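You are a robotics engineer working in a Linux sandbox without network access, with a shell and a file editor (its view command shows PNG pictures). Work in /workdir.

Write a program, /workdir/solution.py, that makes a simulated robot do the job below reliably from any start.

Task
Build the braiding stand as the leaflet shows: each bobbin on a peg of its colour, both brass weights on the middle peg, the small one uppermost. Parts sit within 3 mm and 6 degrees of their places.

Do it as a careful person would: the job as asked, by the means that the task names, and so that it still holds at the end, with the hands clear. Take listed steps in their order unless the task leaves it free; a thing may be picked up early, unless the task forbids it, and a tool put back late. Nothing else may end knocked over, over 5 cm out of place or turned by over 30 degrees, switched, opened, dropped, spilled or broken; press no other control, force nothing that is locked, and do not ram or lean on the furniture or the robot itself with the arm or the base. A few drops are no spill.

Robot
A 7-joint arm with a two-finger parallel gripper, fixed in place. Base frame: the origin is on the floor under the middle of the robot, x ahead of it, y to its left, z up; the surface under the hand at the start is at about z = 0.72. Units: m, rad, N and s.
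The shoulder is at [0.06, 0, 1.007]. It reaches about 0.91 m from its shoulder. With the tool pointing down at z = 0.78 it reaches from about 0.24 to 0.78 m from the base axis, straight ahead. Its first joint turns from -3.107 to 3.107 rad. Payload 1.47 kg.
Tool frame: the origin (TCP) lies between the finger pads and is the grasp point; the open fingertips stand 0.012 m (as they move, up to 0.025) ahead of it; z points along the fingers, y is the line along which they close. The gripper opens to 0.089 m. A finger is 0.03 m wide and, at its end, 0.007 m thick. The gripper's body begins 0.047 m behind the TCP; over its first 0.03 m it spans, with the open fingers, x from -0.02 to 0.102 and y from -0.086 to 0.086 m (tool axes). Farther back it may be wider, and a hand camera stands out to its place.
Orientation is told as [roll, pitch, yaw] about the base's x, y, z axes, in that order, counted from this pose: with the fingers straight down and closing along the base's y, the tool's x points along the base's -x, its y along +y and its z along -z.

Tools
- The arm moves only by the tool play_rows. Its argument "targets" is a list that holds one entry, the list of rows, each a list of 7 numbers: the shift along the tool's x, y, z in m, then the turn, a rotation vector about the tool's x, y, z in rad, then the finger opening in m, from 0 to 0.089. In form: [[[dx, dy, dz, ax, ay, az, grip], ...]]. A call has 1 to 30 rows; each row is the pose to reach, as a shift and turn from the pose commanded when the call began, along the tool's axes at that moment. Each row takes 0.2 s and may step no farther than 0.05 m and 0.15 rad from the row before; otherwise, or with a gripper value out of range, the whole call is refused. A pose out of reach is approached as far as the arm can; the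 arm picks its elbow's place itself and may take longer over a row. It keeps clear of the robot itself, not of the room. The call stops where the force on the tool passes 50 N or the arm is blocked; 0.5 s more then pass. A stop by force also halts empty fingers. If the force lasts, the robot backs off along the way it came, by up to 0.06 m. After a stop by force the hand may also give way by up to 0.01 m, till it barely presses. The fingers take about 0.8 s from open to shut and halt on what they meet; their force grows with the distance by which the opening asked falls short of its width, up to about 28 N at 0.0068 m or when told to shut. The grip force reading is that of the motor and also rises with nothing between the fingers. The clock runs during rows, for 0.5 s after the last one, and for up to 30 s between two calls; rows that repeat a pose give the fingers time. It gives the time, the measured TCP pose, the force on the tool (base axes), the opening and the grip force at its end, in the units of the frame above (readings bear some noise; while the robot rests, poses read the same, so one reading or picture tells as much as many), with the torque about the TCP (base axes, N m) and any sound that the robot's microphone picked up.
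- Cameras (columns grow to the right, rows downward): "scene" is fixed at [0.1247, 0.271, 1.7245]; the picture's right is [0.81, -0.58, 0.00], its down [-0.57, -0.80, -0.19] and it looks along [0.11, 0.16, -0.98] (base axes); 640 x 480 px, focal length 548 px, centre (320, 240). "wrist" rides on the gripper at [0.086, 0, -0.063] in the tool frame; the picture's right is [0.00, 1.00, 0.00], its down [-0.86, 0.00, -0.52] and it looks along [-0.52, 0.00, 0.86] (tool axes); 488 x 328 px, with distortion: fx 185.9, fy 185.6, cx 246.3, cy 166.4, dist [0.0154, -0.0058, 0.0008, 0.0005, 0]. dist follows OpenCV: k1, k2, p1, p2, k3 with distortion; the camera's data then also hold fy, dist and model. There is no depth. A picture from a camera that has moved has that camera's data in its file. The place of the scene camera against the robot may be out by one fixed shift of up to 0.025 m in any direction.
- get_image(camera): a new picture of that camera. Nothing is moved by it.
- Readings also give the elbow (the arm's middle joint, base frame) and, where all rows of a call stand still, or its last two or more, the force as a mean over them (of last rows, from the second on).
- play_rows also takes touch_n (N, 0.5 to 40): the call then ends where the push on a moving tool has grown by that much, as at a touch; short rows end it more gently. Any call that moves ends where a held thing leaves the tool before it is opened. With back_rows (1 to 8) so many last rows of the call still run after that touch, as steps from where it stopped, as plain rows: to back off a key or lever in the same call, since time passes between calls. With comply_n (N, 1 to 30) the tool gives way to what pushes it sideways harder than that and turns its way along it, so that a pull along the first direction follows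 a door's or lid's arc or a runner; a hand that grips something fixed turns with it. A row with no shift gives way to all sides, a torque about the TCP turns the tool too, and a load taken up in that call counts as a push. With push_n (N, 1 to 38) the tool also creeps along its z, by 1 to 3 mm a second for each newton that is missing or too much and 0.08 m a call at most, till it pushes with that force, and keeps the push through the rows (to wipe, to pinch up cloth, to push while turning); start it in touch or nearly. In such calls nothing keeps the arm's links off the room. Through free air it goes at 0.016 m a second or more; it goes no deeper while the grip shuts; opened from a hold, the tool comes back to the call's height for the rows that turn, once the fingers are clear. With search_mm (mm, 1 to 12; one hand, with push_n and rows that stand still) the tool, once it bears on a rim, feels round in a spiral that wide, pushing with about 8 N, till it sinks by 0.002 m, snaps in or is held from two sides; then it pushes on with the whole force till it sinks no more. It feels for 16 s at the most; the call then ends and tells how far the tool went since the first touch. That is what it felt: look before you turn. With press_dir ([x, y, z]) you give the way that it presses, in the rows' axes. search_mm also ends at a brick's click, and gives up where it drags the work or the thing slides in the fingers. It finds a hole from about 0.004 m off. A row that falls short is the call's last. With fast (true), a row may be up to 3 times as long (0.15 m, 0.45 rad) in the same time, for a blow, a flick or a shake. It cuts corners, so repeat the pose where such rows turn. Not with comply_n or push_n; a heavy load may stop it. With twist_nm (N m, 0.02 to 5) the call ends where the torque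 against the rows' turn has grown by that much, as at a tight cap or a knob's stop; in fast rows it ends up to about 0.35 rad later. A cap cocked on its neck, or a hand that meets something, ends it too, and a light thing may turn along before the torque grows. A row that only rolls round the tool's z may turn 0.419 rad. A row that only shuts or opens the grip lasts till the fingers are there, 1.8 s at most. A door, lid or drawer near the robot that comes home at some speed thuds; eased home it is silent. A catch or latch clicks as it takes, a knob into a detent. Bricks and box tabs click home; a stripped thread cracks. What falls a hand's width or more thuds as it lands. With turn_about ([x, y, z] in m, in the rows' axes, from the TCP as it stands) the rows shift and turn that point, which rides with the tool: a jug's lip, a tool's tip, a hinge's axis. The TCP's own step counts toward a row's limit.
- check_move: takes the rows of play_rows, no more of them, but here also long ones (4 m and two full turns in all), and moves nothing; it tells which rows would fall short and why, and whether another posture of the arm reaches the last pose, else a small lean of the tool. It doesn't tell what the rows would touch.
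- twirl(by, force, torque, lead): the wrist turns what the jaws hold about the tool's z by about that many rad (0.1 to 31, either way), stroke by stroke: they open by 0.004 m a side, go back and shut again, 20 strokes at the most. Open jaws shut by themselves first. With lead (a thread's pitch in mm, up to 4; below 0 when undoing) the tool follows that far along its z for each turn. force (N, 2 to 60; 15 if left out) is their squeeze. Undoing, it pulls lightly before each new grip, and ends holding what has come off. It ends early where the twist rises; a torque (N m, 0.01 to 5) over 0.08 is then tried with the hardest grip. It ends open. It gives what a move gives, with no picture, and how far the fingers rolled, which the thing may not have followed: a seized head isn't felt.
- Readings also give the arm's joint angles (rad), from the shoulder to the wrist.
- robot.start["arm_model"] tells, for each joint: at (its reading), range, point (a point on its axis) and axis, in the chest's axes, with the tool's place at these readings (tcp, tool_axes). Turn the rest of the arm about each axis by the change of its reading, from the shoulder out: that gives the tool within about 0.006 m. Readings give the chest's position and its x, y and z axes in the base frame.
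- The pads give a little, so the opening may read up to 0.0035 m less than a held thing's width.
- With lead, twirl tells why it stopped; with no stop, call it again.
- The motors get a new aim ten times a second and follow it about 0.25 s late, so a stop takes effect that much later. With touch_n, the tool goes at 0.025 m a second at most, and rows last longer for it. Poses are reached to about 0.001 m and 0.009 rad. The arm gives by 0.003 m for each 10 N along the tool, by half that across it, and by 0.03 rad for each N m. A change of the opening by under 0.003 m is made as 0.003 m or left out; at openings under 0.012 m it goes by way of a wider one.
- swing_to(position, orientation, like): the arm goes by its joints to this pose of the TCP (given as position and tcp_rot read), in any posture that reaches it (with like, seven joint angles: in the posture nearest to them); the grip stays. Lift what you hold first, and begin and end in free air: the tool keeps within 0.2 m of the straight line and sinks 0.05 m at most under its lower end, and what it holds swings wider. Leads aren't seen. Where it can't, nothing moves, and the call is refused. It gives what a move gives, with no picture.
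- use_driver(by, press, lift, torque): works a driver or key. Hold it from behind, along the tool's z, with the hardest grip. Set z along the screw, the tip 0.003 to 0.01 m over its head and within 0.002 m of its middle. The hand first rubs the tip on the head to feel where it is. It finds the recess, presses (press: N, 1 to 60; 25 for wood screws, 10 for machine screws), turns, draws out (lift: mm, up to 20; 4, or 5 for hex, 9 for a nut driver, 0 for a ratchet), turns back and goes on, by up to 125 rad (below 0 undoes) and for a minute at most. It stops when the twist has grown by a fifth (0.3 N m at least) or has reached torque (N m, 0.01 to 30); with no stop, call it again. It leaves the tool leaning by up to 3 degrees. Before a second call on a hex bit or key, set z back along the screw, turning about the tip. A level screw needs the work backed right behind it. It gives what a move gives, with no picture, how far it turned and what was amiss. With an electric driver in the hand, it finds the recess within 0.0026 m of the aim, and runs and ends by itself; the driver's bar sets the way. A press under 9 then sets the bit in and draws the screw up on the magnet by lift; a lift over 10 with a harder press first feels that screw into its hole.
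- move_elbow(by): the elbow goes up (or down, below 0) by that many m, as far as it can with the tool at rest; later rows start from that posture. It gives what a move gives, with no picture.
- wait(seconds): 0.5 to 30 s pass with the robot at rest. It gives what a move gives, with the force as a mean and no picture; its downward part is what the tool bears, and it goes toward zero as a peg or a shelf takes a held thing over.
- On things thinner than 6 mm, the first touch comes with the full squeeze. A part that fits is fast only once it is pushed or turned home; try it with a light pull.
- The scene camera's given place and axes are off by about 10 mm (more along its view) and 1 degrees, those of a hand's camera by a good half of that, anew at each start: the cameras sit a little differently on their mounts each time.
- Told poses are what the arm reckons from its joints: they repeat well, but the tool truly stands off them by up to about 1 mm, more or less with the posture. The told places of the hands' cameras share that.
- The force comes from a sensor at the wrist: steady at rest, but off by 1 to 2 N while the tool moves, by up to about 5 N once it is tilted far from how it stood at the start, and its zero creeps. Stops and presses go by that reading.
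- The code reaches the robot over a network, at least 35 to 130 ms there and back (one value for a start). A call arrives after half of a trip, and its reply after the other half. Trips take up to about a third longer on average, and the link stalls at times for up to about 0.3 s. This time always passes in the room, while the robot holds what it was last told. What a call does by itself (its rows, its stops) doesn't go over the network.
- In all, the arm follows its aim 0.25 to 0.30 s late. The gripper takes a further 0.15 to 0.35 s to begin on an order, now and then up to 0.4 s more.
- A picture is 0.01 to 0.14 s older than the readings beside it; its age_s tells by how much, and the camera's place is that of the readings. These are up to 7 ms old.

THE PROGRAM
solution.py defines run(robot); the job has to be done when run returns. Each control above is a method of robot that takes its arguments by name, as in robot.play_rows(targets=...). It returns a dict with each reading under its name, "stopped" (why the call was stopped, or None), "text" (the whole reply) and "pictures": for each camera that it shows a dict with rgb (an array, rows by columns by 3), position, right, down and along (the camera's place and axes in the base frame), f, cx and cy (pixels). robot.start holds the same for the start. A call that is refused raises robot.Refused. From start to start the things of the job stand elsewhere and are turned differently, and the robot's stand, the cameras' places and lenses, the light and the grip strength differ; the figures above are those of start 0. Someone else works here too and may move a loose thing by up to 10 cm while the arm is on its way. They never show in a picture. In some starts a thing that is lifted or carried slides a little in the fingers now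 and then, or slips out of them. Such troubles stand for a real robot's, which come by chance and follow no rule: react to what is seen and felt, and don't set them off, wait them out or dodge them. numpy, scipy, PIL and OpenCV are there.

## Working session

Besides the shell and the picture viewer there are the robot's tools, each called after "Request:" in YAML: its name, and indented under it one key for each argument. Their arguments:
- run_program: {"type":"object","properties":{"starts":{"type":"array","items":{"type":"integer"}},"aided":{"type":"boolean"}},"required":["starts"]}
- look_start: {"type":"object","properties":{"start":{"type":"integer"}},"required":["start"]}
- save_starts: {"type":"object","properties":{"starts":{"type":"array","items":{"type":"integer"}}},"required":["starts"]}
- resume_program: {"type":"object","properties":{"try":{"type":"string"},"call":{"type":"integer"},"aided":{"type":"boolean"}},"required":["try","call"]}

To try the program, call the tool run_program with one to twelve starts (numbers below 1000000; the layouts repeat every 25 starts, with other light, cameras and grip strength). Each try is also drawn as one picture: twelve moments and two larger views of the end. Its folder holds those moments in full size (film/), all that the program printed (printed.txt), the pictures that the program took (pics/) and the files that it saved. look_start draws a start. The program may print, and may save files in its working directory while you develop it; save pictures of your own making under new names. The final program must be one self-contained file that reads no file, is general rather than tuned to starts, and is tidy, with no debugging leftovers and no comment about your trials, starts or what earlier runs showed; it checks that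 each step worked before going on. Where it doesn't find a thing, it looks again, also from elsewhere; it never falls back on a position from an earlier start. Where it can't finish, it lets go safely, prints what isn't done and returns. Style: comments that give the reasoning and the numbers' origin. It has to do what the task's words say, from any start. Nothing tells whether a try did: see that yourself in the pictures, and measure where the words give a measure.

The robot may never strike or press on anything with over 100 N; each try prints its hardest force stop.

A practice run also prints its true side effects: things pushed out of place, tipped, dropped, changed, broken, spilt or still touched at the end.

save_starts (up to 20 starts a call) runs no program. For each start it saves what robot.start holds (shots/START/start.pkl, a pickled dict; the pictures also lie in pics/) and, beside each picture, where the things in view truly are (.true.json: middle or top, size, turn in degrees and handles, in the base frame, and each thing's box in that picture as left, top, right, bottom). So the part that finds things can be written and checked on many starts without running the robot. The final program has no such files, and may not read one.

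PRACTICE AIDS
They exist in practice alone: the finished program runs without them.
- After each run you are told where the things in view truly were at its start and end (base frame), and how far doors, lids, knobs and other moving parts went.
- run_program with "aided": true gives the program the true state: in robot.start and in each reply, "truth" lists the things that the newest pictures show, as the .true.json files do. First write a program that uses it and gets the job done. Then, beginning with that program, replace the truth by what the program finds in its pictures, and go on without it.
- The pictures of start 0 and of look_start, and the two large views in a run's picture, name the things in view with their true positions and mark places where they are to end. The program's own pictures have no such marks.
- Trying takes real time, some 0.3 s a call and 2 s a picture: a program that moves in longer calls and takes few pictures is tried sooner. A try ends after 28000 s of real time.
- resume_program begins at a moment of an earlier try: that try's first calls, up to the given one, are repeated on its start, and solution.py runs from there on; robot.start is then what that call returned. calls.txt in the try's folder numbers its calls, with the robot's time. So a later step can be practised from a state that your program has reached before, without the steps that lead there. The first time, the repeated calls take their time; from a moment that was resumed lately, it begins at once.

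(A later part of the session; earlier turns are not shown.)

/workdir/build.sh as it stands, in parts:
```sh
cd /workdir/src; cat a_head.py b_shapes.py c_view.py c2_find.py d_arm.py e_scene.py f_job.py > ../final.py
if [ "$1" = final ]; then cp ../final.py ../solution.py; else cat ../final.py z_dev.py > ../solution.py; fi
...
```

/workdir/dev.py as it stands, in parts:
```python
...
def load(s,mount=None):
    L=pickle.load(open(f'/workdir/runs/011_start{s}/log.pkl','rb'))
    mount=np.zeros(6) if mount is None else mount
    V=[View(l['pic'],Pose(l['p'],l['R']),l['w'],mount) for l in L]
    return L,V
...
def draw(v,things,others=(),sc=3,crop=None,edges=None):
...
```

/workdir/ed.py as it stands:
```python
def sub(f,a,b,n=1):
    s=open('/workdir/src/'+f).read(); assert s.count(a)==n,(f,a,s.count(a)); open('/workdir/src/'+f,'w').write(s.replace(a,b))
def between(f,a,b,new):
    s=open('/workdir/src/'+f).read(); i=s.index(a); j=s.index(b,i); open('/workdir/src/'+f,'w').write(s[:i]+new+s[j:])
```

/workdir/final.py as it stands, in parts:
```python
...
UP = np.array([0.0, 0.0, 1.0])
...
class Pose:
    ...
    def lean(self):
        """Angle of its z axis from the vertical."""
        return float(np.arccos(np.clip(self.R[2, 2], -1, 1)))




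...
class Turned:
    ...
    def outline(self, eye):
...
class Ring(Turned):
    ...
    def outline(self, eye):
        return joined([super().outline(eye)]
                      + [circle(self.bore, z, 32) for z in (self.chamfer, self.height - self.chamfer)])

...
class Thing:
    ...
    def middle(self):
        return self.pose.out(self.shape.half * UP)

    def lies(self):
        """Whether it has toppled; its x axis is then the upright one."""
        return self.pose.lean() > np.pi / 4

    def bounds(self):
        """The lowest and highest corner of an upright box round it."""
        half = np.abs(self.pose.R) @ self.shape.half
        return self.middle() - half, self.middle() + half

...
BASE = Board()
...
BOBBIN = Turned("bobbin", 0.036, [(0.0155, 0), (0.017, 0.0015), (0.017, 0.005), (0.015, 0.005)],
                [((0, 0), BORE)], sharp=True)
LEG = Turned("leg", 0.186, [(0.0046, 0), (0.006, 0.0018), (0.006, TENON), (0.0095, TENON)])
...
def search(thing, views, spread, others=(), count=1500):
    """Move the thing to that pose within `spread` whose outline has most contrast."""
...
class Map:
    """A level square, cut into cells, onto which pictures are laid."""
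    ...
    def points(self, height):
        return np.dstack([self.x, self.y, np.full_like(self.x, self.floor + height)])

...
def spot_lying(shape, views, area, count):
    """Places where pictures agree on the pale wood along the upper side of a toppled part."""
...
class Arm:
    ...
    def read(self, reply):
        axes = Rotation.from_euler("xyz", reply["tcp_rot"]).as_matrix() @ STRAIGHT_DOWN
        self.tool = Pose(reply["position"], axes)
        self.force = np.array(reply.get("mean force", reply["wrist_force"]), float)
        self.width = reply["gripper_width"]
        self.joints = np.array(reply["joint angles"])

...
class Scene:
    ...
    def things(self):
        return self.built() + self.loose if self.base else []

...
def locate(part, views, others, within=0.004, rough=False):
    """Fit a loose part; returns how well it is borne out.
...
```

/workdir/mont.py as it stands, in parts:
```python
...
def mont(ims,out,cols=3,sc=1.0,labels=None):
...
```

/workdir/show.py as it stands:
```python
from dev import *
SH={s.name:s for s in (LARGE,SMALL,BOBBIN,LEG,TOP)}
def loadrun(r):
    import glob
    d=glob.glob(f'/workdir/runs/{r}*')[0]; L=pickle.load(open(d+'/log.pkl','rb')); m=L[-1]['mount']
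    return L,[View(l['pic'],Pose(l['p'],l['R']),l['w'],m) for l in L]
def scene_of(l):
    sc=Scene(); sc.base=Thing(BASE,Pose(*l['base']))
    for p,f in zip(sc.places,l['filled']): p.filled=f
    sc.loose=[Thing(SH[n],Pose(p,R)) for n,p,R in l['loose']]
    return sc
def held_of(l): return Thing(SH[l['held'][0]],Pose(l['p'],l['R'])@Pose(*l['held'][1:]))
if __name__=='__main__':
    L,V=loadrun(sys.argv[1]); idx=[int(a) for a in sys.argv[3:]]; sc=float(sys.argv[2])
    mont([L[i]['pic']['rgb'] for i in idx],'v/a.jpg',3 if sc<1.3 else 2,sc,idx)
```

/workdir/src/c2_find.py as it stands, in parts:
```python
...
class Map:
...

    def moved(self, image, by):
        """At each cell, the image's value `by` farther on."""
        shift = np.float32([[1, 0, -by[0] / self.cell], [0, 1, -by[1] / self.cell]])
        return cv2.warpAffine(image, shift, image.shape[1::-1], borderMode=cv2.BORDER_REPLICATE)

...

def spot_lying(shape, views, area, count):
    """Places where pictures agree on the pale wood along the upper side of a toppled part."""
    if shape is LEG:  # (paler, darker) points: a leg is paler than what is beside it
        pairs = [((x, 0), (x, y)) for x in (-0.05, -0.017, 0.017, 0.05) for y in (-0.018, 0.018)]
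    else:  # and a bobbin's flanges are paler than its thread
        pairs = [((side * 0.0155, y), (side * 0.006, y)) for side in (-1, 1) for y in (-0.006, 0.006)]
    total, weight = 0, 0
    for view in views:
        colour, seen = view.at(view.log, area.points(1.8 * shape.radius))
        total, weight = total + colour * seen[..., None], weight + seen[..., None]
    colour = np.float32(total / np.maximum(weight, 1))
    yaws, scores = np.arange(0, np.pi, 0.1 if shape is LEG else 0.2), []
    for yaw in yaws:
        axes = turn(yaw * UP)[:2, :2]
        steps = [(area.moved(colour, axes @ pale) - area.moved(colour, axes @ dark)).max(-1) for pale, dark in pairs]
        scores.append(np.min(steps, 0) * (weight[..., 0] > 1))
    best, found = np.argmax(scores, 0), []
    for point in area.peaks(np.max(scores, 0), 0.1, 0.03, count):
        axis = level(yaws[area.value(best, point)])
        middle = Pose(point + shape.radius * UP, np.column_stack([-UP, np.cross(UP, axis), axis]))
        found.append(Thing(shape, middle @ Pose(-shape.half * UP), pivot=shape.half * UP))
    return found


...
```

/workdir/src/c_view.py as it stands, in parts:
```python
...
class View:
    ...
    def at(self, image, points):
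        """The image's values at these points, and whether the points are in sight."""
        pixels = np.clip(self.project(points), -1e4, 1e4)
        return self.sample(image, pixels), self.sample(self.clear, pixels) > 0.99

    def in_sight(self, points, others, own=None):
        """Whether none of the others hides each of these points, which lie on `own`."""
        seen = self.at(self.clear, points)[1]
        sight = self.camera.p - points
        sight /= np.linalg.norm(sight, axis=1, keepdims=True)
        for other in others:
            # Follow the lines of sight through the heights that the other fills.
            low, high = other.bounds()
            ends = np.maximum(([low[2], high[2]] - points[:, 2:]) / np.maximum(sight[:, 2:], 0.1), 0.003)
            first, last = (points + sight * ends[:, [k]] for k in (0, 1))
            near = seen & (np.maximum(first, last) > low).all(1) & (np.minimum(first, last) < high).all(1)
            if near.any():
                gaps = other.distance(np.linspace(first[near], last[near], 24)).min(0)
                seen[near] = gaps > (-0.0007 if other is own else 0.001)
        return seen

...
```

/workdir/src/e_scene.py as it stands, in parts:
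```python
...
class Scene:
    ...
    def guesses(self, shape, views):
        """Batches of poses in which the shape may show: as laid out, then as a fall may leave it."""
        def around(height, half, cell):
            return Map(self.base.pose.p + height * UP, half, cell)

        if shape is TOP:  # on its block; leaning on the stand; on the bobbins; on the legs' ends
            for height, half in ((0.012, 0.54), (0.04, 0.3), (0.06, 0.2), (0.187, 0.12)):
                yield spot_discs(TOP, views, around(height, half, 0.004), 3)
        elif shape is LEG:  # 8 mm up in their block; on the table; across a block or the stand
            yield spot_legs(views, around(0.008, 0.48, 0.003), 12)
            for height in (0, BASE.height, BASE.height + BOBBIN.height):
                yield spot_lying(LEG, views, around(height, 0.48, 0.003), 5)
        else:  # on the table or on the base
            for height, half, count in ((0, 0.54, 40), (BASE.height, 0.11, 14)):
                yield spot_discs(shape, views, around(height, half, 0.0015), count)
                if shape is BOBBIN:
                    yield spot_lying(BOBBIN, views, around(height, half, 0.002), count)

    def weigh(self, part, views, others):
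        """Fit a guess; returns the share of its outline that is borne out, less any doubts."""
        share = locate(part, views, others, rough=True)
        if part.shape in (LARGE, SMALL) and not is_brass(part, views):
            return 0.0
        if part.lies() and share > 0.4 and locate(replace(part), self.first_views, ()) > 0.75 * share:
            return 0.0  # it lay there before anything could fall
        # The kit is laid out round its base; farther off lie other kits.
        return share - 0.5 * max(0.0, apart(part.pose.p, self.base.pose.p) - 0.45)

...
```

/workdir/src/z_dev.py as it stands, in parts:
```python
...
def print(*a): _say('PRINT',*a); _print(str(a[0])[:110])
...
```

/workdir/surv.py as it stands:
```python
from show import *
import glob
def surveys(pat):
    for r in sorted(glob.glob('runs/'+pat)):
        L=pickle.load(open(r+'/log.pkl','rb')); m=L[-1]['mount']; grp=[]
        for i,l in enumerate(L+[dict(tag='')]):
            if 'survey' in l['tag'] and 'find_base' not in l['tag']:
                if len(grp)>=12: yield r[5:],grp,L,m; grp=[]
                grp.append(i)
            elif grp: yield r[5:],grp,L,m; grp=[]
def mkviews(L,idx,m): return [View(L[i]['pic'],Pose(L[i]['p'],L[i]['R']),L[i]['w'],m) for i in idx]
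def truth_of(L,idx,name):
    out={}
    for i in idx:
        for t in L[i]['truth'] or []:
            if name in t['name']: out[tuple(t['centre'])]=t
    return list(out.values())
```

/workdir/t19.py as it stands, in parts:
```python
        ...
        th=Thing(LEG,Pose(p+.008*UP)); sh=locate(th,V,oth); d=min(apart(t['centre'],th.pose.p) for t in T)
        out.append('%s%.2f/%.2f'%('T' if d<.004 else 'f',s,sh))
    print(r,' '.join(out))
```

```bash
cd /workdir && cat > t34.py <<'E'
from show import *
ims=[]
for r,i in (('019_start11',100),('019_start23',99),('019_start11',110),('019_start11',112)):
    L,V=loadrun(r); sc=scene_of(L[i]); p=[t for t in sc.loose if t.shape is LEG and t.lies()][0]
    print(r,i,len(V[i].outline(p,sc.things())[0]), round(np.pi-V[i].tool.lean(),2))
    ims.append(draw(V[i],[p],sc.things(),sc=1))
mont(ims,'v/a.jpg',2,1.3,[0,1,2,3])
E
python t34.py; grep -n -A7 "PICK leg" runs/019_start13/dev.txt runs/019_start39/dev.txt | grep -E "PICK|fit leg|travel" | cut -c1-190
```

```text
019_start11 100 0 0.33
019_start23 99 1 0.34
019_start11 110 91 0.01
019_start11 112 100 0.35
runs/019_start13/dev.txt:515: 606.9 ==== PICK leg [533.5, 138.4, 728.0] r 0.49
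runs/019_start13/dev.txt-516- 610.6 #297 15 travel<pick [534.2, 138.4, 949.1] F [0.7, 0.0, 0.7] w 37.1 q [-0.3, -0.2, 0.6, 2.4, 0.2, 0.5, -0.2]  
runs/019_start13/dev.txt-518- 610.6      fit leg locate 0.88 moved [0.7, 0.1, -0.0] turn [-0.0, -0.0, 0.0]
runs/019_start13/dev.txt-522- 614.1      fit leg locate 0.89 moved [-0.0, -0.1, 0.0] turn [0.0, -0.0, -0.0]
runs/019_start13/dev.txt:550: 630.0 ==== PICK leg [590.1, 117.9, 728.0] r 0.54
runs/019_start13/dev.txt-551- 634.1 #313 16 travel<pick [590.9, 117.9, 947.6] F [0.9, -0.3, 0.5] w 36.4 q [-0.4, 0.0, 0.7, 2.2, -0.1, 0.5, 0.1]  
runs/019_start13/dev.txt-553- 634.1      fit leg locate 0.8 moved [1.3, -0.0, -0.0] turn [-0.0, 0.0, -0.0]
runs/019_start13/dev.txt-557- 637.5      fit leg locate 0.86 moved [-0.3, 0.0, 0.0] turn [0.0, -0.0, 0.0]
runs/019_start13/dev.txt:587: 684.8 ==== PICK leg [656.2, -62.5, 731.7] r 0.6
runs/019_start13/dev.txt-588- 702.2 #344 30 travel<pick [621.1, -41.7, 990.1] F [0.5, -0.1, 0.3] w 36.7 q [-0.0, 0.4, -0.2, 1.4, 0.3, 1.5, 0.9]  
runs/019_start13/dev.txt-589- 705.6 #345 14 travel<pick [661.1, -25.0, 806.8] F [0.9, 0.2, 0.6] w 36.7 q [-0.0, 0.7, -0.2, 1.6, 0.6, 1.0, 1.1]  
runs/019_start13/dev.txt-591- 705.6      fit leg locate 0.75 moved [0.8, 0.1, -0.0] turn [-0.0, -0.1, -2.9]
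runs/019_start13/dev.txt:623: 729.2 ==== PICK leg [556.8, 202.5, 728.0] r 0.54
runs/019_start13/dev.txt-624- 734.3 #362 22 travel<pick [556.7, 203.0, 949.2] F [0.7, -0.1, 0.9] w 36.7 q [0.9, 0.0, -0.5, 2.2, -0.0, 0.5, 0.1]  
runs/019_start13/dev.txt-626- 734.3      fit leg locate 0.83 moved [-0.1, 0.5, -0.0] turn [0.0, 0.0, 0.0]
runs/019_start13/dev.txt-630- 737.8      fit leg locate 0.89 moved [0.3, 0.3, -0.0] turn [0.0, -0.0, 0.0]
runs/019_start13/dev.txt:658: 753.6 ==== PICK leg [613.5, 181.7, 728.0] r 0.58
runs/019_start13/dev.txt-659- 757.6 #378 16 travel<pick [614.5, 181.3, 945.5] F [1.1, 0.0, 0.8] w 36.4 q [1.0, 0.2, -0.7, 2.1, 0.3, 0.6, -0.2]  
runs/019_start13/dev.txt-661- 757.6      fit leg locate 0.84 moved [0.8, 0.5, -0.0] turn [-0.0, -0.0, -0.0]
runs/019_start13/dev.txt-665- 761.1      fit leg locate 0.8 moved [0.3, -0.1, 0.0] turn [0.0, -0.0, 0.0]
runs/019_start39/dev.txt:481: 528.7 ==== PICK leg [306.1, 525.4, 728.0] r 0.58
runs/019_start39/dev.txt-482- 534.0 #268 23 travel<pick [305.9, 525.8, 948.0] F [-0.3, -0.1, 0.2] w 36.7 q [0.1, 0.3, 1.0, 2.0, -0.5, 0.6, 0.4]  
runs/019_start39/dev.txt-484- 534.0      fit leg locate 0.91 moved [0.1, 0.1, 0.0] turn [0.0, -0.0, 0.0]
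runs/019_start39/dev.txt-488- 537.5      fit leg locate 0.94 moved [0.1, 0.2, 0.0] turn [0.0, -0.0, 0.0]
runs/019_start39/dev.txt:516: 553.0 ==== PICK leg [350.4, 565.5, 728.0] r 0.64
runs/019_start39/dev.txt-517- 556.9 #284 15 travel<pick [351.1, 565.8, 947.6] F [-0.3, 0.4, 0.1] w 36.5 q [0.3, 0.5, 0.9, 1.8, -0.5, 0.7, 0.2]  
runs/019_start39/dev.txt-519- 556.9      fit leg locate 0.92 moved [0.1, 0.2, 0.0] turn [0.0, -0.0, -0.0]
runs/019_start39/dev.txt-523- 560.4      fit leg locate 0.82 moved [0.5, 0.7, 0.0] turn [0.0, -0.0, -0.0]
runs/019_start39/dev.txt:553: 607.9 ==== PICK leg [351.0, 566.0, 728.0] r 0.64
runs/019_start39/dev.txt-554- 617.3 #315 14 travel<pick [352.1, 565.4, 948.8] F [-0.3, 0.3, 0.2] w 37.2 q [0.6, 0.4, 0.5, 1.7, 0.2, 0.8, -1.0]  
runs/019_start39/dev.txt-556- 617.3      fit leg locate 0.85 moved [0.3, -0.5, 0.0] turn [0.0, -0.0, -0.0]
runs/019_start39/dev.txt-560- 620.8      fit leg locate 0.88 moved [0.2, -0.5, 0.0] turn [0.0, 0.0, 0.0]
runs/019_start39/dev.txt:592: 641.0 ==== PICK leg [260.1, 575.6, 728.0] r 0.61
runs/019_start39/dev.txt-593- 644.8 #335 15 travel<pick [259.5, 575.5, 948.4] F [-0.4, -0.1, 0.5] w 36.5 q [0.7, 0.3, 0.6, 1.9, -0.3, 0.6, 0.2]  
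runs/019_start39/dev.txt-595- 644.8      fit leg locate 0.9 moved [0.3, 0.6, 0.0] turn [0.0, 0.0, 0.0]
runs/019_start39/dev.txt-599- 648.3      fit leg locate 0.94 moved [-0.1, 0.1, 0.0] turn [0.0, 0.0, -0.0]
runs/019_start39/dev.txt:628: 664.5 ==== PICK leg [304.9, 615.9, 728.0] r 0.66
runs/019_start39/dev.txt-629- 668.2 #352 14 travel<pick [303.6, 616.1, 947.3] F [-0.1, -0.4, 0.3] w 36.5 q [0.7, 0.5, 0.6, 1.7, -0.4, 0.7, 0.2]  
runs/019_start39/dev.txt-631- 668.2      fit leg locate 0.91 moved [0.2, 0.5, 0.0] turn [0.0, 0.0, 0.0]
runs/019_start39/dev.txt-635- 671.6      fit leg locate 0.88 moved [-0.2, -0.1, 0.0] turn [0.0, -0.0, 0.0]
```

View /workdir/v/a.jpg

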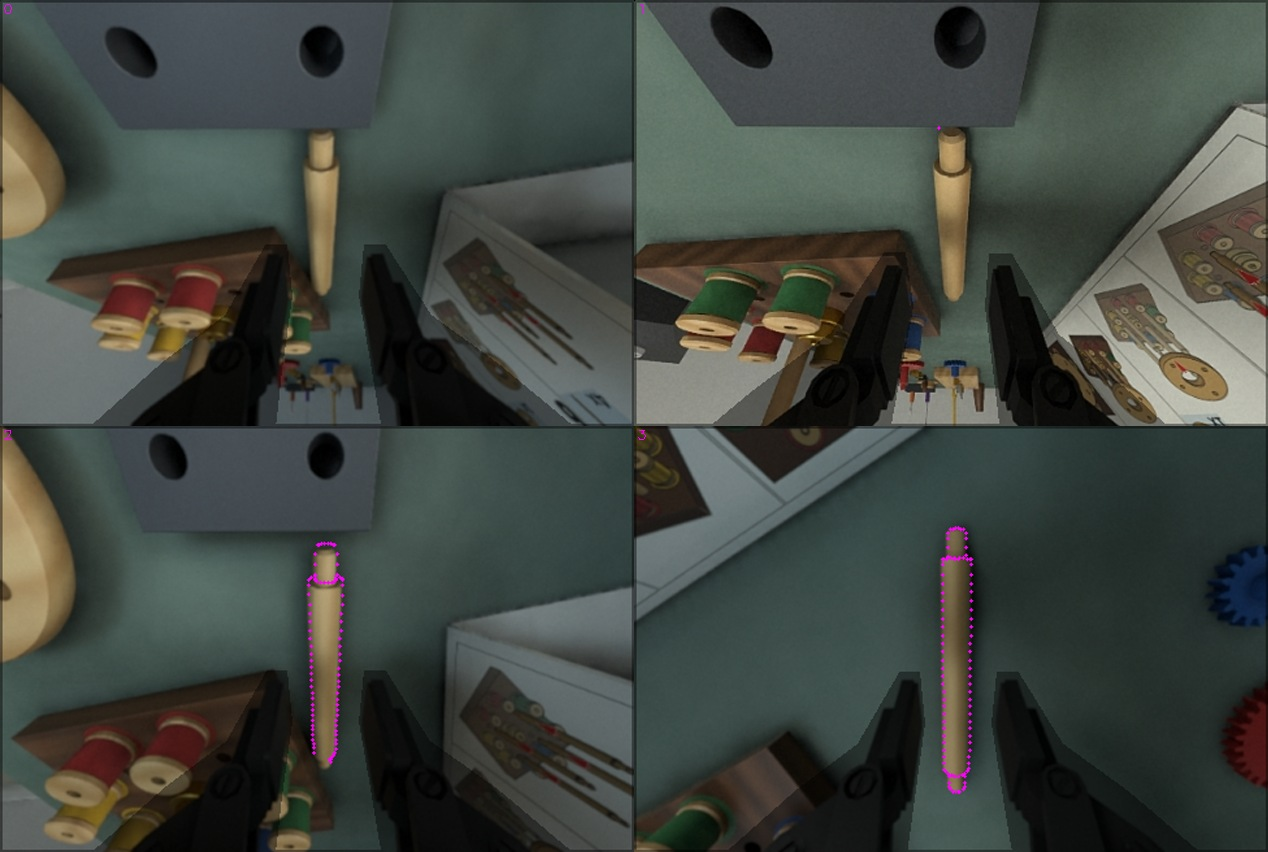

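```bash
cd /workdir && cat > t35.py <<'E'
from surv import *
ims=[];lab=[]
for r in ('019_start19','019_start2'):
    G=[g for g in surveys(r)]
    name,g,L,m=G[-1]; V=mkviews(L,g,m); sc=scene_of(L[g[-1]])
    print(r,len(G),len(g),[(t['centre'],t['tilt'],t.get('turn')) for t in truth_of(L,g,' leg')][-5:])
    for k in (1,3,4,5,7,8):
        ims.append(draw(V[k],[t for t in sc.loose if t.shape is LEG],sc=1)); lab.append(k)
mont(ims,'v/a.jpg',3,1,lab)
E
python t35.py
```

```text
019_start19 10 9 [([0.493, -0.067, 0.819], 0, None), ([0.41, 0.018, 0.819], 0, None), ([0.409, -0.066, 0.819], 0, None), ([0.668, 0.003, 0.73], 90, None)]
019_start2 12 4 [([0.493, -0.056, 0.819], 0, None), ([0.406, 0.024, 0.819], 0, None), ([0.41, -0.06, 0.819], 0, None), ([0.627, 0.07, 0.729], 90, None)]Traceback (most recent call last):
  File "/workdir/t35.py", line 8, in <module>
    ims.append(draw(V[k],[t for t in sc.loose if t.shape is LEG],sc=1)); lab.append(k)
                    ~^^^
IndexError: list index out of range
```

View /workdir/v/a.jpg

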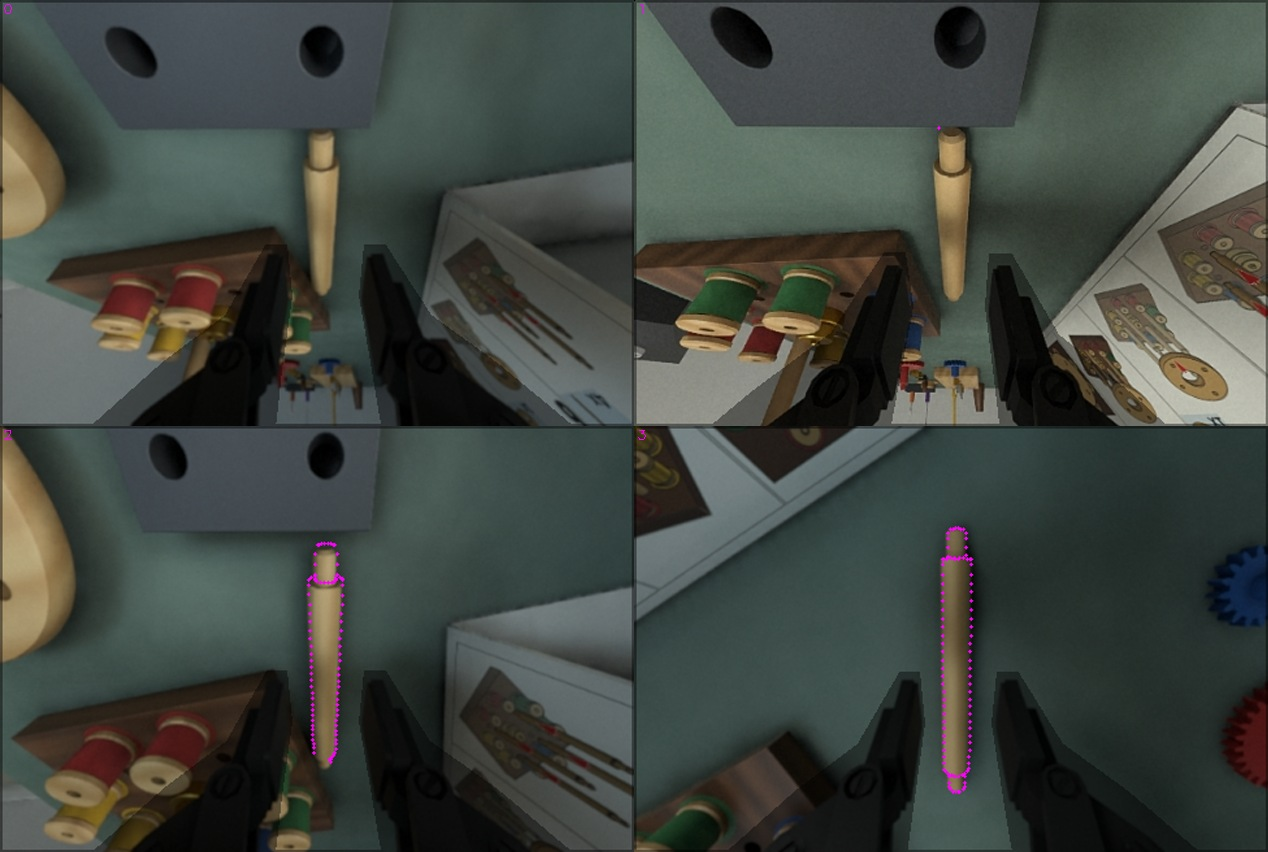

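```bash
cd /workdir && cat > t35.py <<'E'
from surv import *
ims=[];lab=[]
for r in ('019_start19','019_start2'):
    G=[g for g in surveys(r) if len(g[1])>=9]
    name,g,L,m=G[-1]; V=mkviews(L,g,m); sc=scene_of(L[g[-1]+1] if g[-1]+1<len(L) else L[g[-1]])
    for k in (1,3,4,5,7,8):
        ims.append(draw(V[k],[t for t in sc.loose if t.shape is LEG],sc=1)); lab.append(k)
mont(ims,'v/a.jpg',3,1,lab)
E
python t35.py
```

```text
(no output)
```

View /workdir/v/a.jpg

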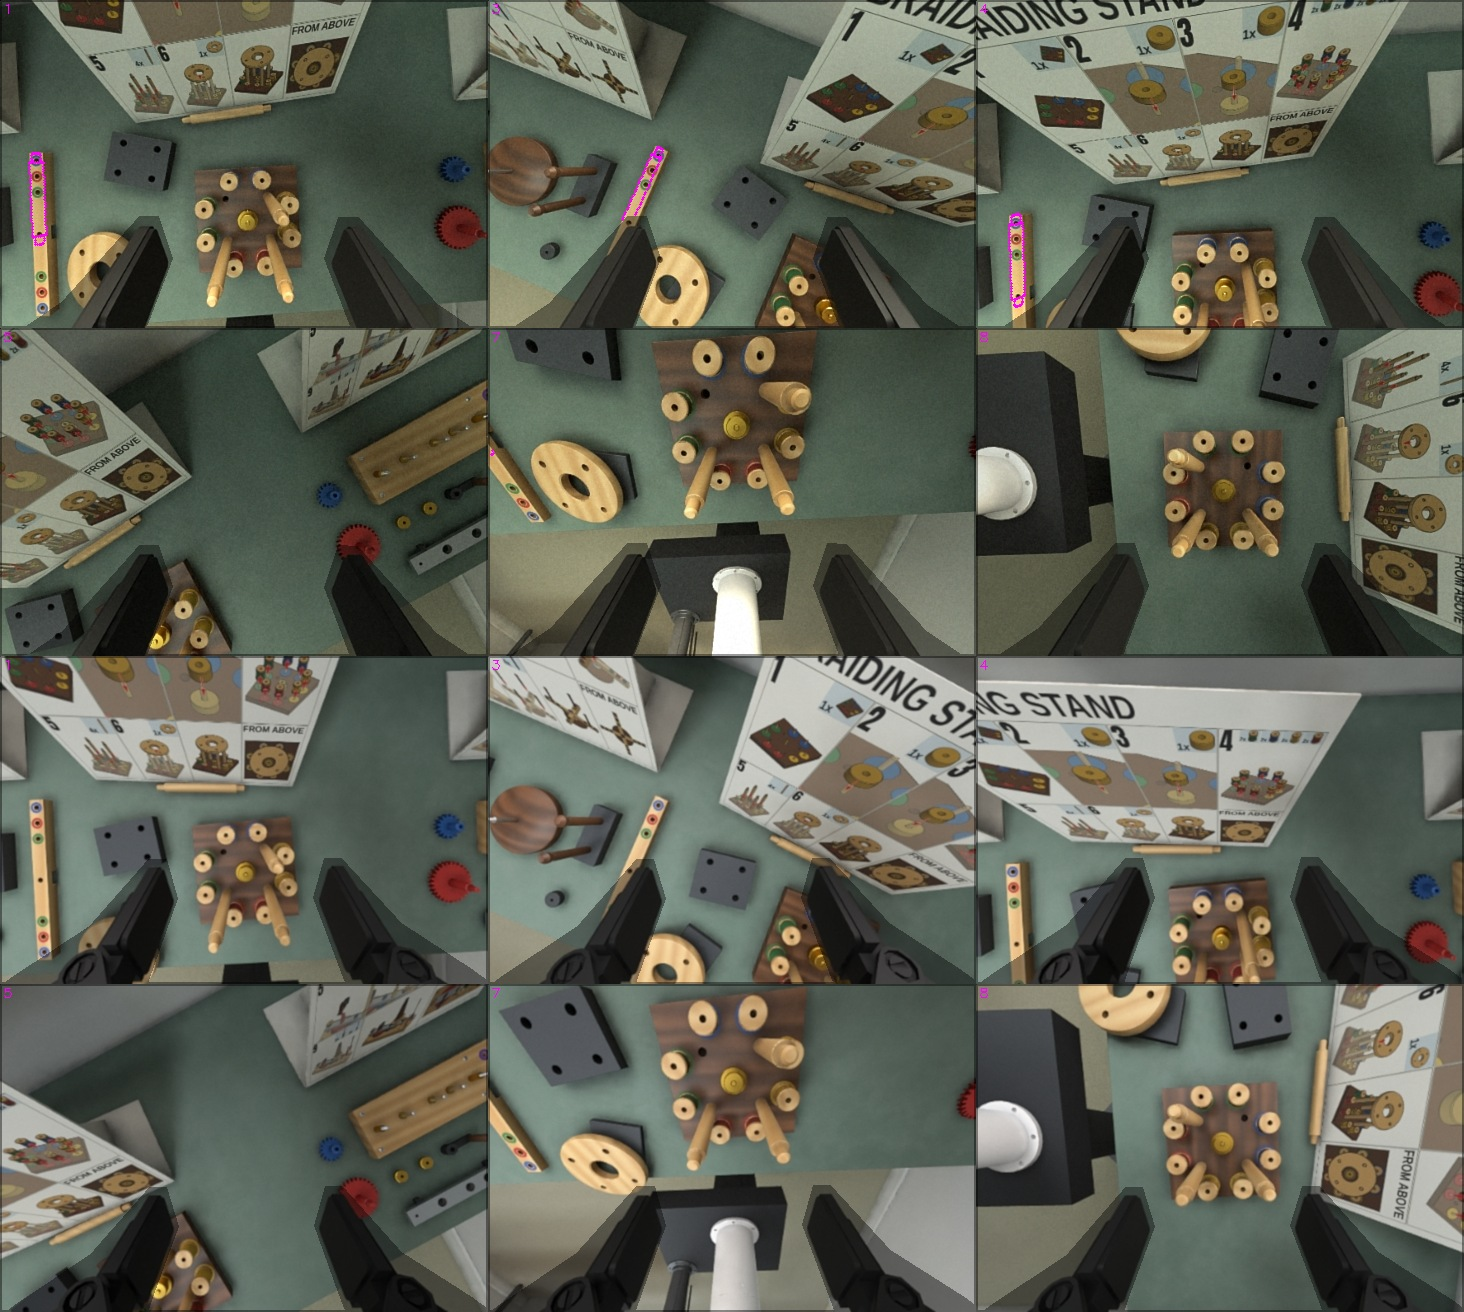

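```bash
cd /workdir && cat > t36.py <<'E'
import glob,re,collections
tot=collections.Counter()
for d in sorted(glob.glob('runs/01[3-9]_*')):
    try: T=open(d+'/dev.txt').read().split('\n')
    except: continue
    cur=None; ev=[]; picks=collections.Counter(); t0=0
    for l in T:
        m=re.search(r'==== PICK (\w+)',l)
        if m: cur=m.group(1); picks[cur]+=1
        if 'set_grip<pick' in l: t0=float(l.split()[0])
        if 'left the tool' in l and 'PRINT' in l: ev.append('OUT-%s(%.1f)'%(cur,float(l.split()[0])-t0)); tot['out',cur]+=1
        m=re.search(r'held change \[(.*?)\]',l)
        if m:
            v=[float(x) for x in m.group(1).split(',')]
            if abs(v[2])>3: ev.append('sl-%s(%.0f)'%(cur,v[2])); tot['slide',cur]+=1
    if ev:
        for k in picks: tot['picks',k]+=picks[k]
        print(d[5:],picks['leg'],' '.join(ev))
print(sorted(tot.items()))
E
python t36.py
```

```text
013_start1 4 OUT-bobbin(1.6)
013_start2 4 OUT-top(2.8)
014_start14 0 sl-bobbin(-5) OUT-bobbin(3.3)
014_start15 0 sl-small(-6) OUT-bobbin(4.0)
014_start6 4 OUT-bobbin(1.6) OUT-bobbin(1.6)
014_start9 0 OUT-small(1.4) sl-bobbin(-5) OUT-bobbin(1.7) OUT-bobbin(1.6)
016_start10 0 OUT-bobbin(2.0)
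016_start14 4 OUT-bobbin(2.9) sl-leg(-4)
016_start15 4 sl-top(-4)
016_start9 4 OUT-bobbin(3.2) OUT-bobbin(11.9)
017_start10 4 sl-leg(-16)
017_start22 4 OUT-large(2.4) OUT-bobbin(1.5) OUT-bobbin(3.8) OUT-bobbin(1.5) OUT-bobbin(2.1) sl-leg(-17)
017_start23 4 sl-bobbin(-4)
017_start50 4 OUT-large(3.0) OUT-bobbin(3.6) OUT-bobbin(1.5) OUT-bobbin(1.6) sl-top(-6)
018_start7 5 sl-leg(5)
019_start13 5 sl-small(-7) sl-leg(6)
019_start2 4 OUT-bobbin(3.3)
019_start23 6 OUT-bobbin(1.4)
[(('out', 'bobbin'), 20), (('out', 'large'), 2), (('out', 'small'), 1), (('out', 'top'), 1), (('picks', 'bobbin'), 181), (('picks', 'large'), 20), (('picks', 'leg'), 60), (('picks', 'small'), 19), (('picks', 'top'), 15), (('slide', 'bobbin'), 3), (('slide', 'leg'), 5), (('slide', 'small'), 2), (('slide', 'top'), 2)]
```

```bash
cd /workdir && cp -r src src_v3 && cat ed.py && python - <<'E'
from ed import *
sub('src/c_view.py','''        sight /= np.linalg.norm(sight, axis=1, keepdims=True)
        for other in others:
            # Follow the lines of sight through the heights that the other fills.
            low, high = other.bounds()
            ends = np.maximum(([low[2], high[2]] - points[:, 2:]) / np.maximum(sight[:, 2:], 0.1), 0.003)
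''','''        length = np.linalg.norm(sight, axis=1, keepdims=True)
        sight /= length
        for other in others:
            # Follow the lines of sight, up to the camera, through the heights that the other fills.
            low, high = other.bounds()
            ends = np.clip(([low[2], high[2]] - points[:, 2:]) / np.maximum(sight[:, 2:], 0.1), 0.003, length)
''')
E
cat > t37.py <<'E'
from surv import *
import glob
from multiprocessing import Pool
def one(r):
    out=[]
    G=[g for g in surveys(r) if len(g[1])>=9]
    name,g,L,m=G[0]; first=mkviews(L,g,m)
    for name,g,L,m in G[1:]:
        ts=[t for t in truth_of(L,g,' leg') if t['tilt']>45]
        if not ts: continue
        t=ts[-1]; V=mkviews(L,g[:9],m); sc=scene_of(L[g[-1]]); sc.first_views=first; sc.loose=[x for x in sc.loose if not x.lies()]
        res=[]
        for h in (0,BASE.height,BASE.height+BOBBIN.height):
            for p in spot_lying(LEG,V,Map(sc.base.pose.p+h*UP,.48,.003),5):
                s=locate(p,V,sc.things(),rough=True)
                if s>.33: res.append('%s%.2f/%.2f'%('TRUE' if np.linalg.norm(p.middle()-t['centre'])<.012 else 'f',s,locate(replace(p),first,())))
        out.append('%s %s %s'%(name,t['centre'],' '.join(res)))
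        if len(out)>=2: break
    return out
with Pool(2) as P:
    for o in P.imap(one,[d[5:] for d in sorted(glob.glob('runs/01[89]_*'))]): print('\n'.join(o))
E
OMP_NUM_THREADS=1 python t37.py; python -c "
import pickle
L=pickle.load(open('runs/019_start19/log.pkl','rb')); print({t['name'] for l in L[:12] for t in l['truth']})"
```

```text
def sub(f,a,b,n=1):
    s=open('/workdir/src/'+f).read(); assert s.count(a)==n,(f,a,s.count(a)); open('/workdir/src/'+f,'w').write(s.replace(a,b))
def between(f,a,b,new):
    s=open('/workdir/src/'+f).read(); i=s.index(a); j=s.index(b,i); open('/workdir/src/'+f,'w').write(s[:i]+new+s[j:])
018_start11 [0.406, 0.469, 0.751] TRUE0.72/0.10 f0.35/0.35 f0.62/0.60 f0.35/0.35 f0.36/0.36 TRUE0.73/0.12 f0.35/0.35 f0.62/0.60 f0.38/0.12
018_start11 [0.406, 0.469, 0.751] TRUE0.73/0.11 f0.35/0.35 f0.60/0.57 f0.37/0.32 f0.35/0.35 TRUE0.74/0.11 TRUE0.72/0.11 f0.41/0.10

018_start23 [0.353, 0.564, 0.73] TRUE0.79/0.12 TRUE0.79/0.12 f0.41/0.41 f0.42/0.43 f0.57/0.54 f0.39/0.40 f0.56/0.55 f0.34/0.34
018_start23 [0.353, 0.564, 0.73] TRUE0.75/0.12 TRUE0.76/0.11 f0.39/0.39 f0.37/0.41 f0.63/0.59 f0.40/0.41 f0.60/0.54

018_start5 [0.4, 0.551, 0.73] TRUE0.62/0.11 TRUE0.61/0.11 f0.61/0.57 f0.42/0.41 f0.35/0.41 f0.43/0.43 f0.39/0.39 f0.59/0.60 TRUE0.50/0.13 f0.59/0.60 f0.38/0.34 f0.35/0.32 f0.36/0.34
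018_start5 [0.283, 0.373, 0.819] f0.44/0.41 f0.61/0.56 f0.38/0.35 f0.41/0.43 f0.53/0.53 f0.43/0.43 f0.42/0.43 f0.49/0.45 f0.62/0.58 f0.62/0.58 f0.34/0.33 f0.36/0.31 f0.36/0.31 f0.38/0.35
018_start7 [0.673, 0.293, 0.73] TRUE0.62/0.16 TRUE0.61/0.15 f0.40/0.41 f0.40/0.40 f0.39/0.41 f0.33/0.32 f0.50/0.51 f0.34/0.31
018_start7 [0.441, 0.219, 0.819] f0.38/0.42 f0.37/0.42 f0.38/0.43 f0.54/0.51 f0.46/0.45 f0.53/0.50 f0.46/0.49 f0.34/0.27 f0.35/0.19
019_start11 [0.463, 0.497, 0.73] TRUE0.62/0.12 TRUE0.62/0.14 TRUE0.62/0.12 f0.34/0.36 f0.62/0.59 TRUE0.61/0.12 TRUE0.42/0.11 f0.60/0.59
019_start11 [0.463, 0.497, 0.73] TRUE0.63/0.12 TRUE0.63/0.12 f0.58/0.56 f0.56/0.47 TRUE0.58/0.11 TRUE0.44/0.10
019_start13 [0.666, 0.029, 0.73] TRUE0.75/0.01 TRUE0.75/0.01 TRUE0.75/0.01 f0.38/0.38 f0.60/0.57 TRUE0.73/0.01
019_start19 [0.668, 0.003, 0.73] f0.59/0.47 f0.43/0.41 f0.51/0.44 f0.50/0.50 f0.37/0.37 f0.52/0.46
019_start19 [0.668, 0.003, 0.73] f0.54/0.42 f0.43/0.41 f0.62/0.46 f0.46/0.47 f0.35/0.41 f0.58/0.42 f0.60/0.46 f0.58/0.42 f0.33/0.32
019_start2 [0.627, 0.07, 0.729] f0.33/0.36 f0.59/0.55 f0.51/0.47 f0.58/0.53 f0.58/0.54 f0.58/0.52 f0.36/0.34
019_start2 [0.627, 0.07, 0.729] f0.59/0.54 f0.62/0.53 f0.35/0.28 f0.51/0.46 f0.59/0.54 f0.53/0.53 f0.53/0.46 f0.59/0.51
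019_start23 [0.319, 0.547, 0.73] TRUE0.72/0.17 TRUE0.73/0.16 TRUE0.72/0.17 f0.39/0.39 f0.60/0.55 TRUE0.73/0.17 f0.59/0.55 f0.46/0.48
019_start23 [0.319, 0.547, 0.73] TRUE0.76/0.17 TRUE0.76/0.16 f0.41/0.42 f0.39/0.37 TRUE0.76/0.16 TRUE0.75/0.16 f0.61/0.56 f0.34/0.33

{'small counterweight', 'blue braiding bobbin', 'braiding stand top', 'yellow braiding bobbin', 'braiding stand leg', 'large counterweight', 'green braiding bobbin', 'braiding stand base', 'red braiding bobbin'}Traceback (most recent call last):
  File "<stdin>", line 2, in <module>
  File "/workdir/ed.py", line 2, in sub
    s=open('/workdir/src/'+f).read(); assert s.count(a)==n,(f,a,s.count(a)); open('/workdir/src/'+f,'w').write(s.replace(a,b))
      ~~~~^^^^^^^^^^^^^^^^^^^
FileNotFoundError: [Errno 2] No such file or directory: '/workdir/src/src/c_view.py'
```

```bash
cd /workdir && python - <<'E'
from ed import *
sub('c_view.py','''        sight /= np.linalg.norm(sight, axis=1, keepdims=True)
        for other in others:
            # Follow the lines of sight through the heights that the other fills.
            low, high = other.bounds()
            ends = np.maximum(([low[2], high[2]] - points[:, 2:]) / np.maximum(sight[:, 2:], 0.1), 0.003)
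''','''        length = np.linalg.norm(sight, axis=1, keepdims=True)
        sight /= length
        for other in others:
            # Follow the lines of sight, up to the camera, through the heights that the other fills.
            low, high = other.bounds()
            ends = np.clip(([low[2], high[2]] - points[:, 2:]) / np.maximum(sight[:, 2:], 0.1), 0.003, length)
''')
sub('c2_find.py','''    if shape is LEG:  # (paler, darker) points: a leg is paler than what is beside it
''','''    if shape is LEG:  # pairs of points: a leg is paler or warmer than what is beside it
''')
sub('c2_find.py','''        colour, seen = view.at(view.log, area.points(1.8 * shape.radius))
''','''        cues = np.dstack([view.log, 2 * view.warmth * (shape is LEG)])
        colour, seen = view.at(cues, area.points(1.8 * shape.radius))
''')
sub('e_scene.py','''        if part.lies() and share > 0.4 and locate(replace(part), self.first_views, ()) > 0.75 * share:
            return 0.0  # it lay there before anything could fall
''','''        # What showed before anything could fall is no toppled part.  A bobbin may lie
        # where it stood, though, and then some of its outline was there.
        if part.lies() and share > 0.4:
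            if locate(replace(part), self.first_views, ()) > share * (0.75 if part.shape is BOBBIN else 0.5):
                return 0.0
''')
sub('e_scene.py','yield spot_lying(LEG, views, around(height, 0.48, 0.003), 5)','yield spot_lying(LEG, views, around(height, 0.48, 0.003), 8)')
E
sed -i 's/.48,.003),5)/.48,.003),8)/; s/if s>.33:/if s>.4:/' t37.py; OMP_NUM_THREADS=1 python t37.py
```

```text
018_start11 [0.406, 0.469, 0.751] TRUE0.72/0.10 f0.62/0.60 f0.40/0.37 TRUE0.47/0.11 TRUE0.73/0.12 f0.62/0.60 TRUE0.71/0.11 f0.49/0.45
018_start11 [0.406, 0.469, 0.751] TRUE0.73/0.11 f0.60/0.57 f0.41/0.38 TRUE0.72/0.11 TRUE0.74/0.11 f0.50/0.46 f0.51/0.46 TRUE0.72/0.11 f0.41/0.10

018_start23 [0.353, 0.564, 0.73] TRUE0.79/0.12 TRUE0.79/0.12 f0.41/0.41 f0.57/0.54 f0.42/0.43 f0.54/0.56 f0.57/0.50 f0.45/0.45 f0.58/0.54 f0.53/0.53 f0.47/0.46 f0.48/0.48
018_start23 [0.353, 0.564, 0.73] TRUE0.75/0.12 TRUE0.76/0.11 f0.63/0.59 f0.45/0.45 TRUE0.76/0.11 f0.58/0.51 f0.60/0.54 f0.54/0.53 f0.45/0.45 f0.42/0.45

018_start5 [0.4, 0.551, 0.73] TRUE0.62/0.11 TRUE0.61/0.11 f0.61/0.57 f0.42/0.41 f0.54/0.55 f0.42/0.41 f0.43/0.43 f0.59/0.60 TRUE0.50/0.13 f0.47/0.43 f0.47/0.48 f0.59/0.60 f0.52/0.50
018_start5 [0.283, 0.373, 0.819] f0.44/0.41 f0.61/0.56 f0.41/0.43 f0.53/0.53 f0.44/0.46 f0.43/0.43 f0.42/0.43 f0.49/0.45 f0.62/0.58 f0.43/0.43 f0.62/0.58
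018_start7 [0.673, 0.293, 0.73] TRUE0.62/0.16 TRUE0.62/0.16 f0.40/0.41 TRUE0.61/0.15 f0.51/0.51 f0.48/0.47 f0.50/0.51 f0.48/0.45 f0.51/0.52
018_start7 [0.441, 0.219, 0.819] f0.54/0.51 f0.49/0.48 f0.45/0.45 f0.47/0.45 f0.46/0.49 f0.54/0.52 f0.53/0.50 f0.48/0.46
019_start11 [0.463, 0.497, 0.73] TRUE0.62/0.12 TRUE0.62/0.14 TRUE0.62/0.12 f0.62/0.59 f0.54/0.45 TRUE0.61/0.12 TRUE0.44/0.10 f0.49/0.45 f0.46/0.39
019_start11 [0.463, 0.497, 0.73] TRUE0.63/0.12 TRUE0.63/0.12 f0.58/0.56 f0.56/0.47 TRUE0.63/0.13 TRUE0.58/0.11 TRUE0.44/0.10 f0.51/0.46 f0.48/0.44
019_start13 [0.666, 0.029, 0.73] TRUE0.75/0.01 TRUE0.75/0.01 TRUE0.75/0.01 f0.59/0.57 f0.58/0.58 TRUE0.73/0.01 f0.42/0.41
019_start19 [0.668, 0.003, 0.73] f0.59/0.47 f0.43/0.41 f0.50/0.50 f0.51/0.44 f0.41/0.41 f0.54/0.53 f0.41/0.19 f0.52/0.46 f0.46/0.43
019_start19 [0.668, 0.003, 0.73] f0.61/0.45 f0.54/0.42 f0.43/0.41 f0.46/0.47 f0.53/0.46 f0.49/0.51 f0.63/0.55 f0.58/0.42 f0.60/0.46 f0.58/0.42 f0.44/0.32
019_start2 [0.627, 0.07, 0.729] f0.58/0.53 f0.59/0.55 f0.49/0.36 f0.61/0.54 f0.59/0.54 TRUE0.65/0.22 f0.58/0.55 f0.59/0.53 f0.51/0.47 f0.41/0.13 f0.51/0.44
019_start2 [0.627, 0.07, 0.729] f0.59/0.54 f0.62/0.53 f0.51/0.46 f0.60/0.49 f0.47/0.45 f0.62/0.52 f0.59/0.54 f0.53/0.52 f0.53/0.53 f0.60/0.51 f0.45/0.35 f0.52/0.46
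019_start23 [0.319, 0.547, 0.73] TRUE0.72/0.17 TRUE0.73/0.16 TRUE0.73/0.16 f0.50/0.44 f0.60/0.55 f0.49/0.47 f0.43/0.41 f0.59/0.55 TRUE0.73/0.17 f0.46/0.48 f0.55/0.52
019_start23 [0.319, 0.547, 0.73] TRUE0.76/0.17 TRUE0.76/0.16 TRUE0.76/0.16 f0.41/0.42 f0.59/0.57 f0.51/0.45 f0.49/0.46 TRUE0.75/0.16 f0.61/0.56 f0.54/0.51 f0.47/0.43
```

```bash
cd /workdir && python - <<'E'
from ed import *
between('c2_find.py','def spot_lying(','    yaws, scores = np.arange(0, np.pi','''def spot_lying(shape, views, area, count, earlier=()):
    """Places where pictures agree on the pale wood along the upper side of a toppled part.

    What `earlier` pictures show there is taken off, so that only what is new counts.
    """
    if shape is LEG:  # (paler, darker) points: a leg is paler than what is beside it
        pairs = [((x, 0), (x, y)) for x in (-0.05, -0.017, 0.017, 0.05) for y in (-0.018, 0.018)]
    else:  # and a bobbin's flanges are paler than its thread
        pairs = [((side * 0.0155, y), (side * 0.006, y)) for side in (-1, 1) for y in (-0.006, 0.006)]
    colour, sights = area.mean_colour(views, 1.8 * shape.radius)
    colour -= area.mean_colour(earlier, 1.8 * shape.radius)[0]
''')
sub('c2_find.py','(weight[..., 0] > 1))','(sights > 1))')
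sub('c2_find.py','''    def moved(self, image, by):''','''    def mean_colour(self, views, height):
        """At each cell, the mean of the pictures that show it, and their number."""
        total, sights = np.zeros(self.x.shape + (3,), np.float32), np.zeros_like(self.x, np.float32)
        for view in views:
            colour, seen = view.at(view.log, self.points(height))
            total += colour * seen[..., None]
            sights += seen
        return total / np.maximum(sights, 1)[..., None], sights

    def moved(self, image, by):''')
sub('e_scene.py','yield spot_lying(LEG, views, around(height, 0.48, 0.003), 8)','yield spot_lying(LEG, views, around(height, 0.48, 0.003), 5, self.first_views)')
E
sed -i 's/.48,.003),8)/.48,.003),5,first)/' t37.py; OMP_NUM_THREADS=1 python t37.py
```

```text
018_start11 [0.406, 0.469, 0.751] TRUE0.72/0.10 TRUE0.47/0.11 f0.41/0.15 TRUE0.73/0.12 TRUE0.71/0.11
018_start11 [0.406, 0.469, 0.751] TRUE0.73/0.11 TRUE0.72/0.11 TRUE0.74/0.11 TRUE0.74/0.10

018_start23 [0.353, 0.564, 0.73] TRUE0.79/0.12 TRUE0.79/0.12 f0.42/0.27 TRUE0.79/0.12
018_start23 [0.353, 0.564, 0.73] TRUE0.76/0.13 TRUE0.76/0.11 f0.40/0.27 TRUE0.76/0.11

018_start5 [0.4, 0.551, 0.73] TRUE0.62/0.11 TRUE0.61/0.11 TRUE0.50/0.13 f0.46/0.20
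018_start5 [0.283, 0.373, 0.819] 
018_start7 [0.673, 0.293, 0.73] TRUE0.62/0.16 TRUE0.62/0.15 TRUE0.61/0.16
018_start7 [0.441, 0.219, 0.819] f0.53/0.27
019_start11 [0.463, 0.497, 0.73] TRUE0.62/0.14 TRUE0.62/0.13 TRUE0.63/0.12 TRUE0.59/0.12
019_start11 [0.463, 0.497, 0.73] TRUE0.63/0.13 TRUE0.64/0.12 TRUE0.54/0.12 TRUE0.63/0.12
019_start13 [0.666, 0.029, 0.73] TRUE0.75/0.01 TRUE0.75/0.01 TRUE0.75/0.01 TRUE0.73/0.01 TRUE0.62/0.01
019_start19 [0.668, 0.003, 0.73] TRUE0.62/0.25 TRUE0.62/0.26 TRUE0.46/0.19
019_start19 [0.668, 0.003, 0.73] TRUE0.63/0.25 TRUE0.63/0.26 TRUE0.44/0.20 TRUE0.59/0.25
019_start2 [0.627, 0.07, 0.729] TRUE0.65/0.23 TRUE0.64/0.20 TRUE0.65/0.20 TRUE0.51/0.15 TRUE0.52/0.15
019_start2 [0.627, 0.07, 0.729] TRUE0.66/0.20 TRUE0.66/0.22 TRUE0.66/0.23 TRUE0.52/0.14 TRUE0.51/0.15
019_start23 [0.319, 0.547, 0.73] TRUE0.73/0.16 TRUE0.73/0.17 TRUE0.72/0.17 f0.48/0.25 f0.46/0.29 TRUE0.72/0.17 TRUE0.71/0.18
019_start23 [0.319, 0.547, 0.73] TRUE0.75/0.17 TRUE0.76/0.16 TRUE0.76/0.16 f0.41/0.22 TRUE0.75/0.16 f0.42/0.17
```

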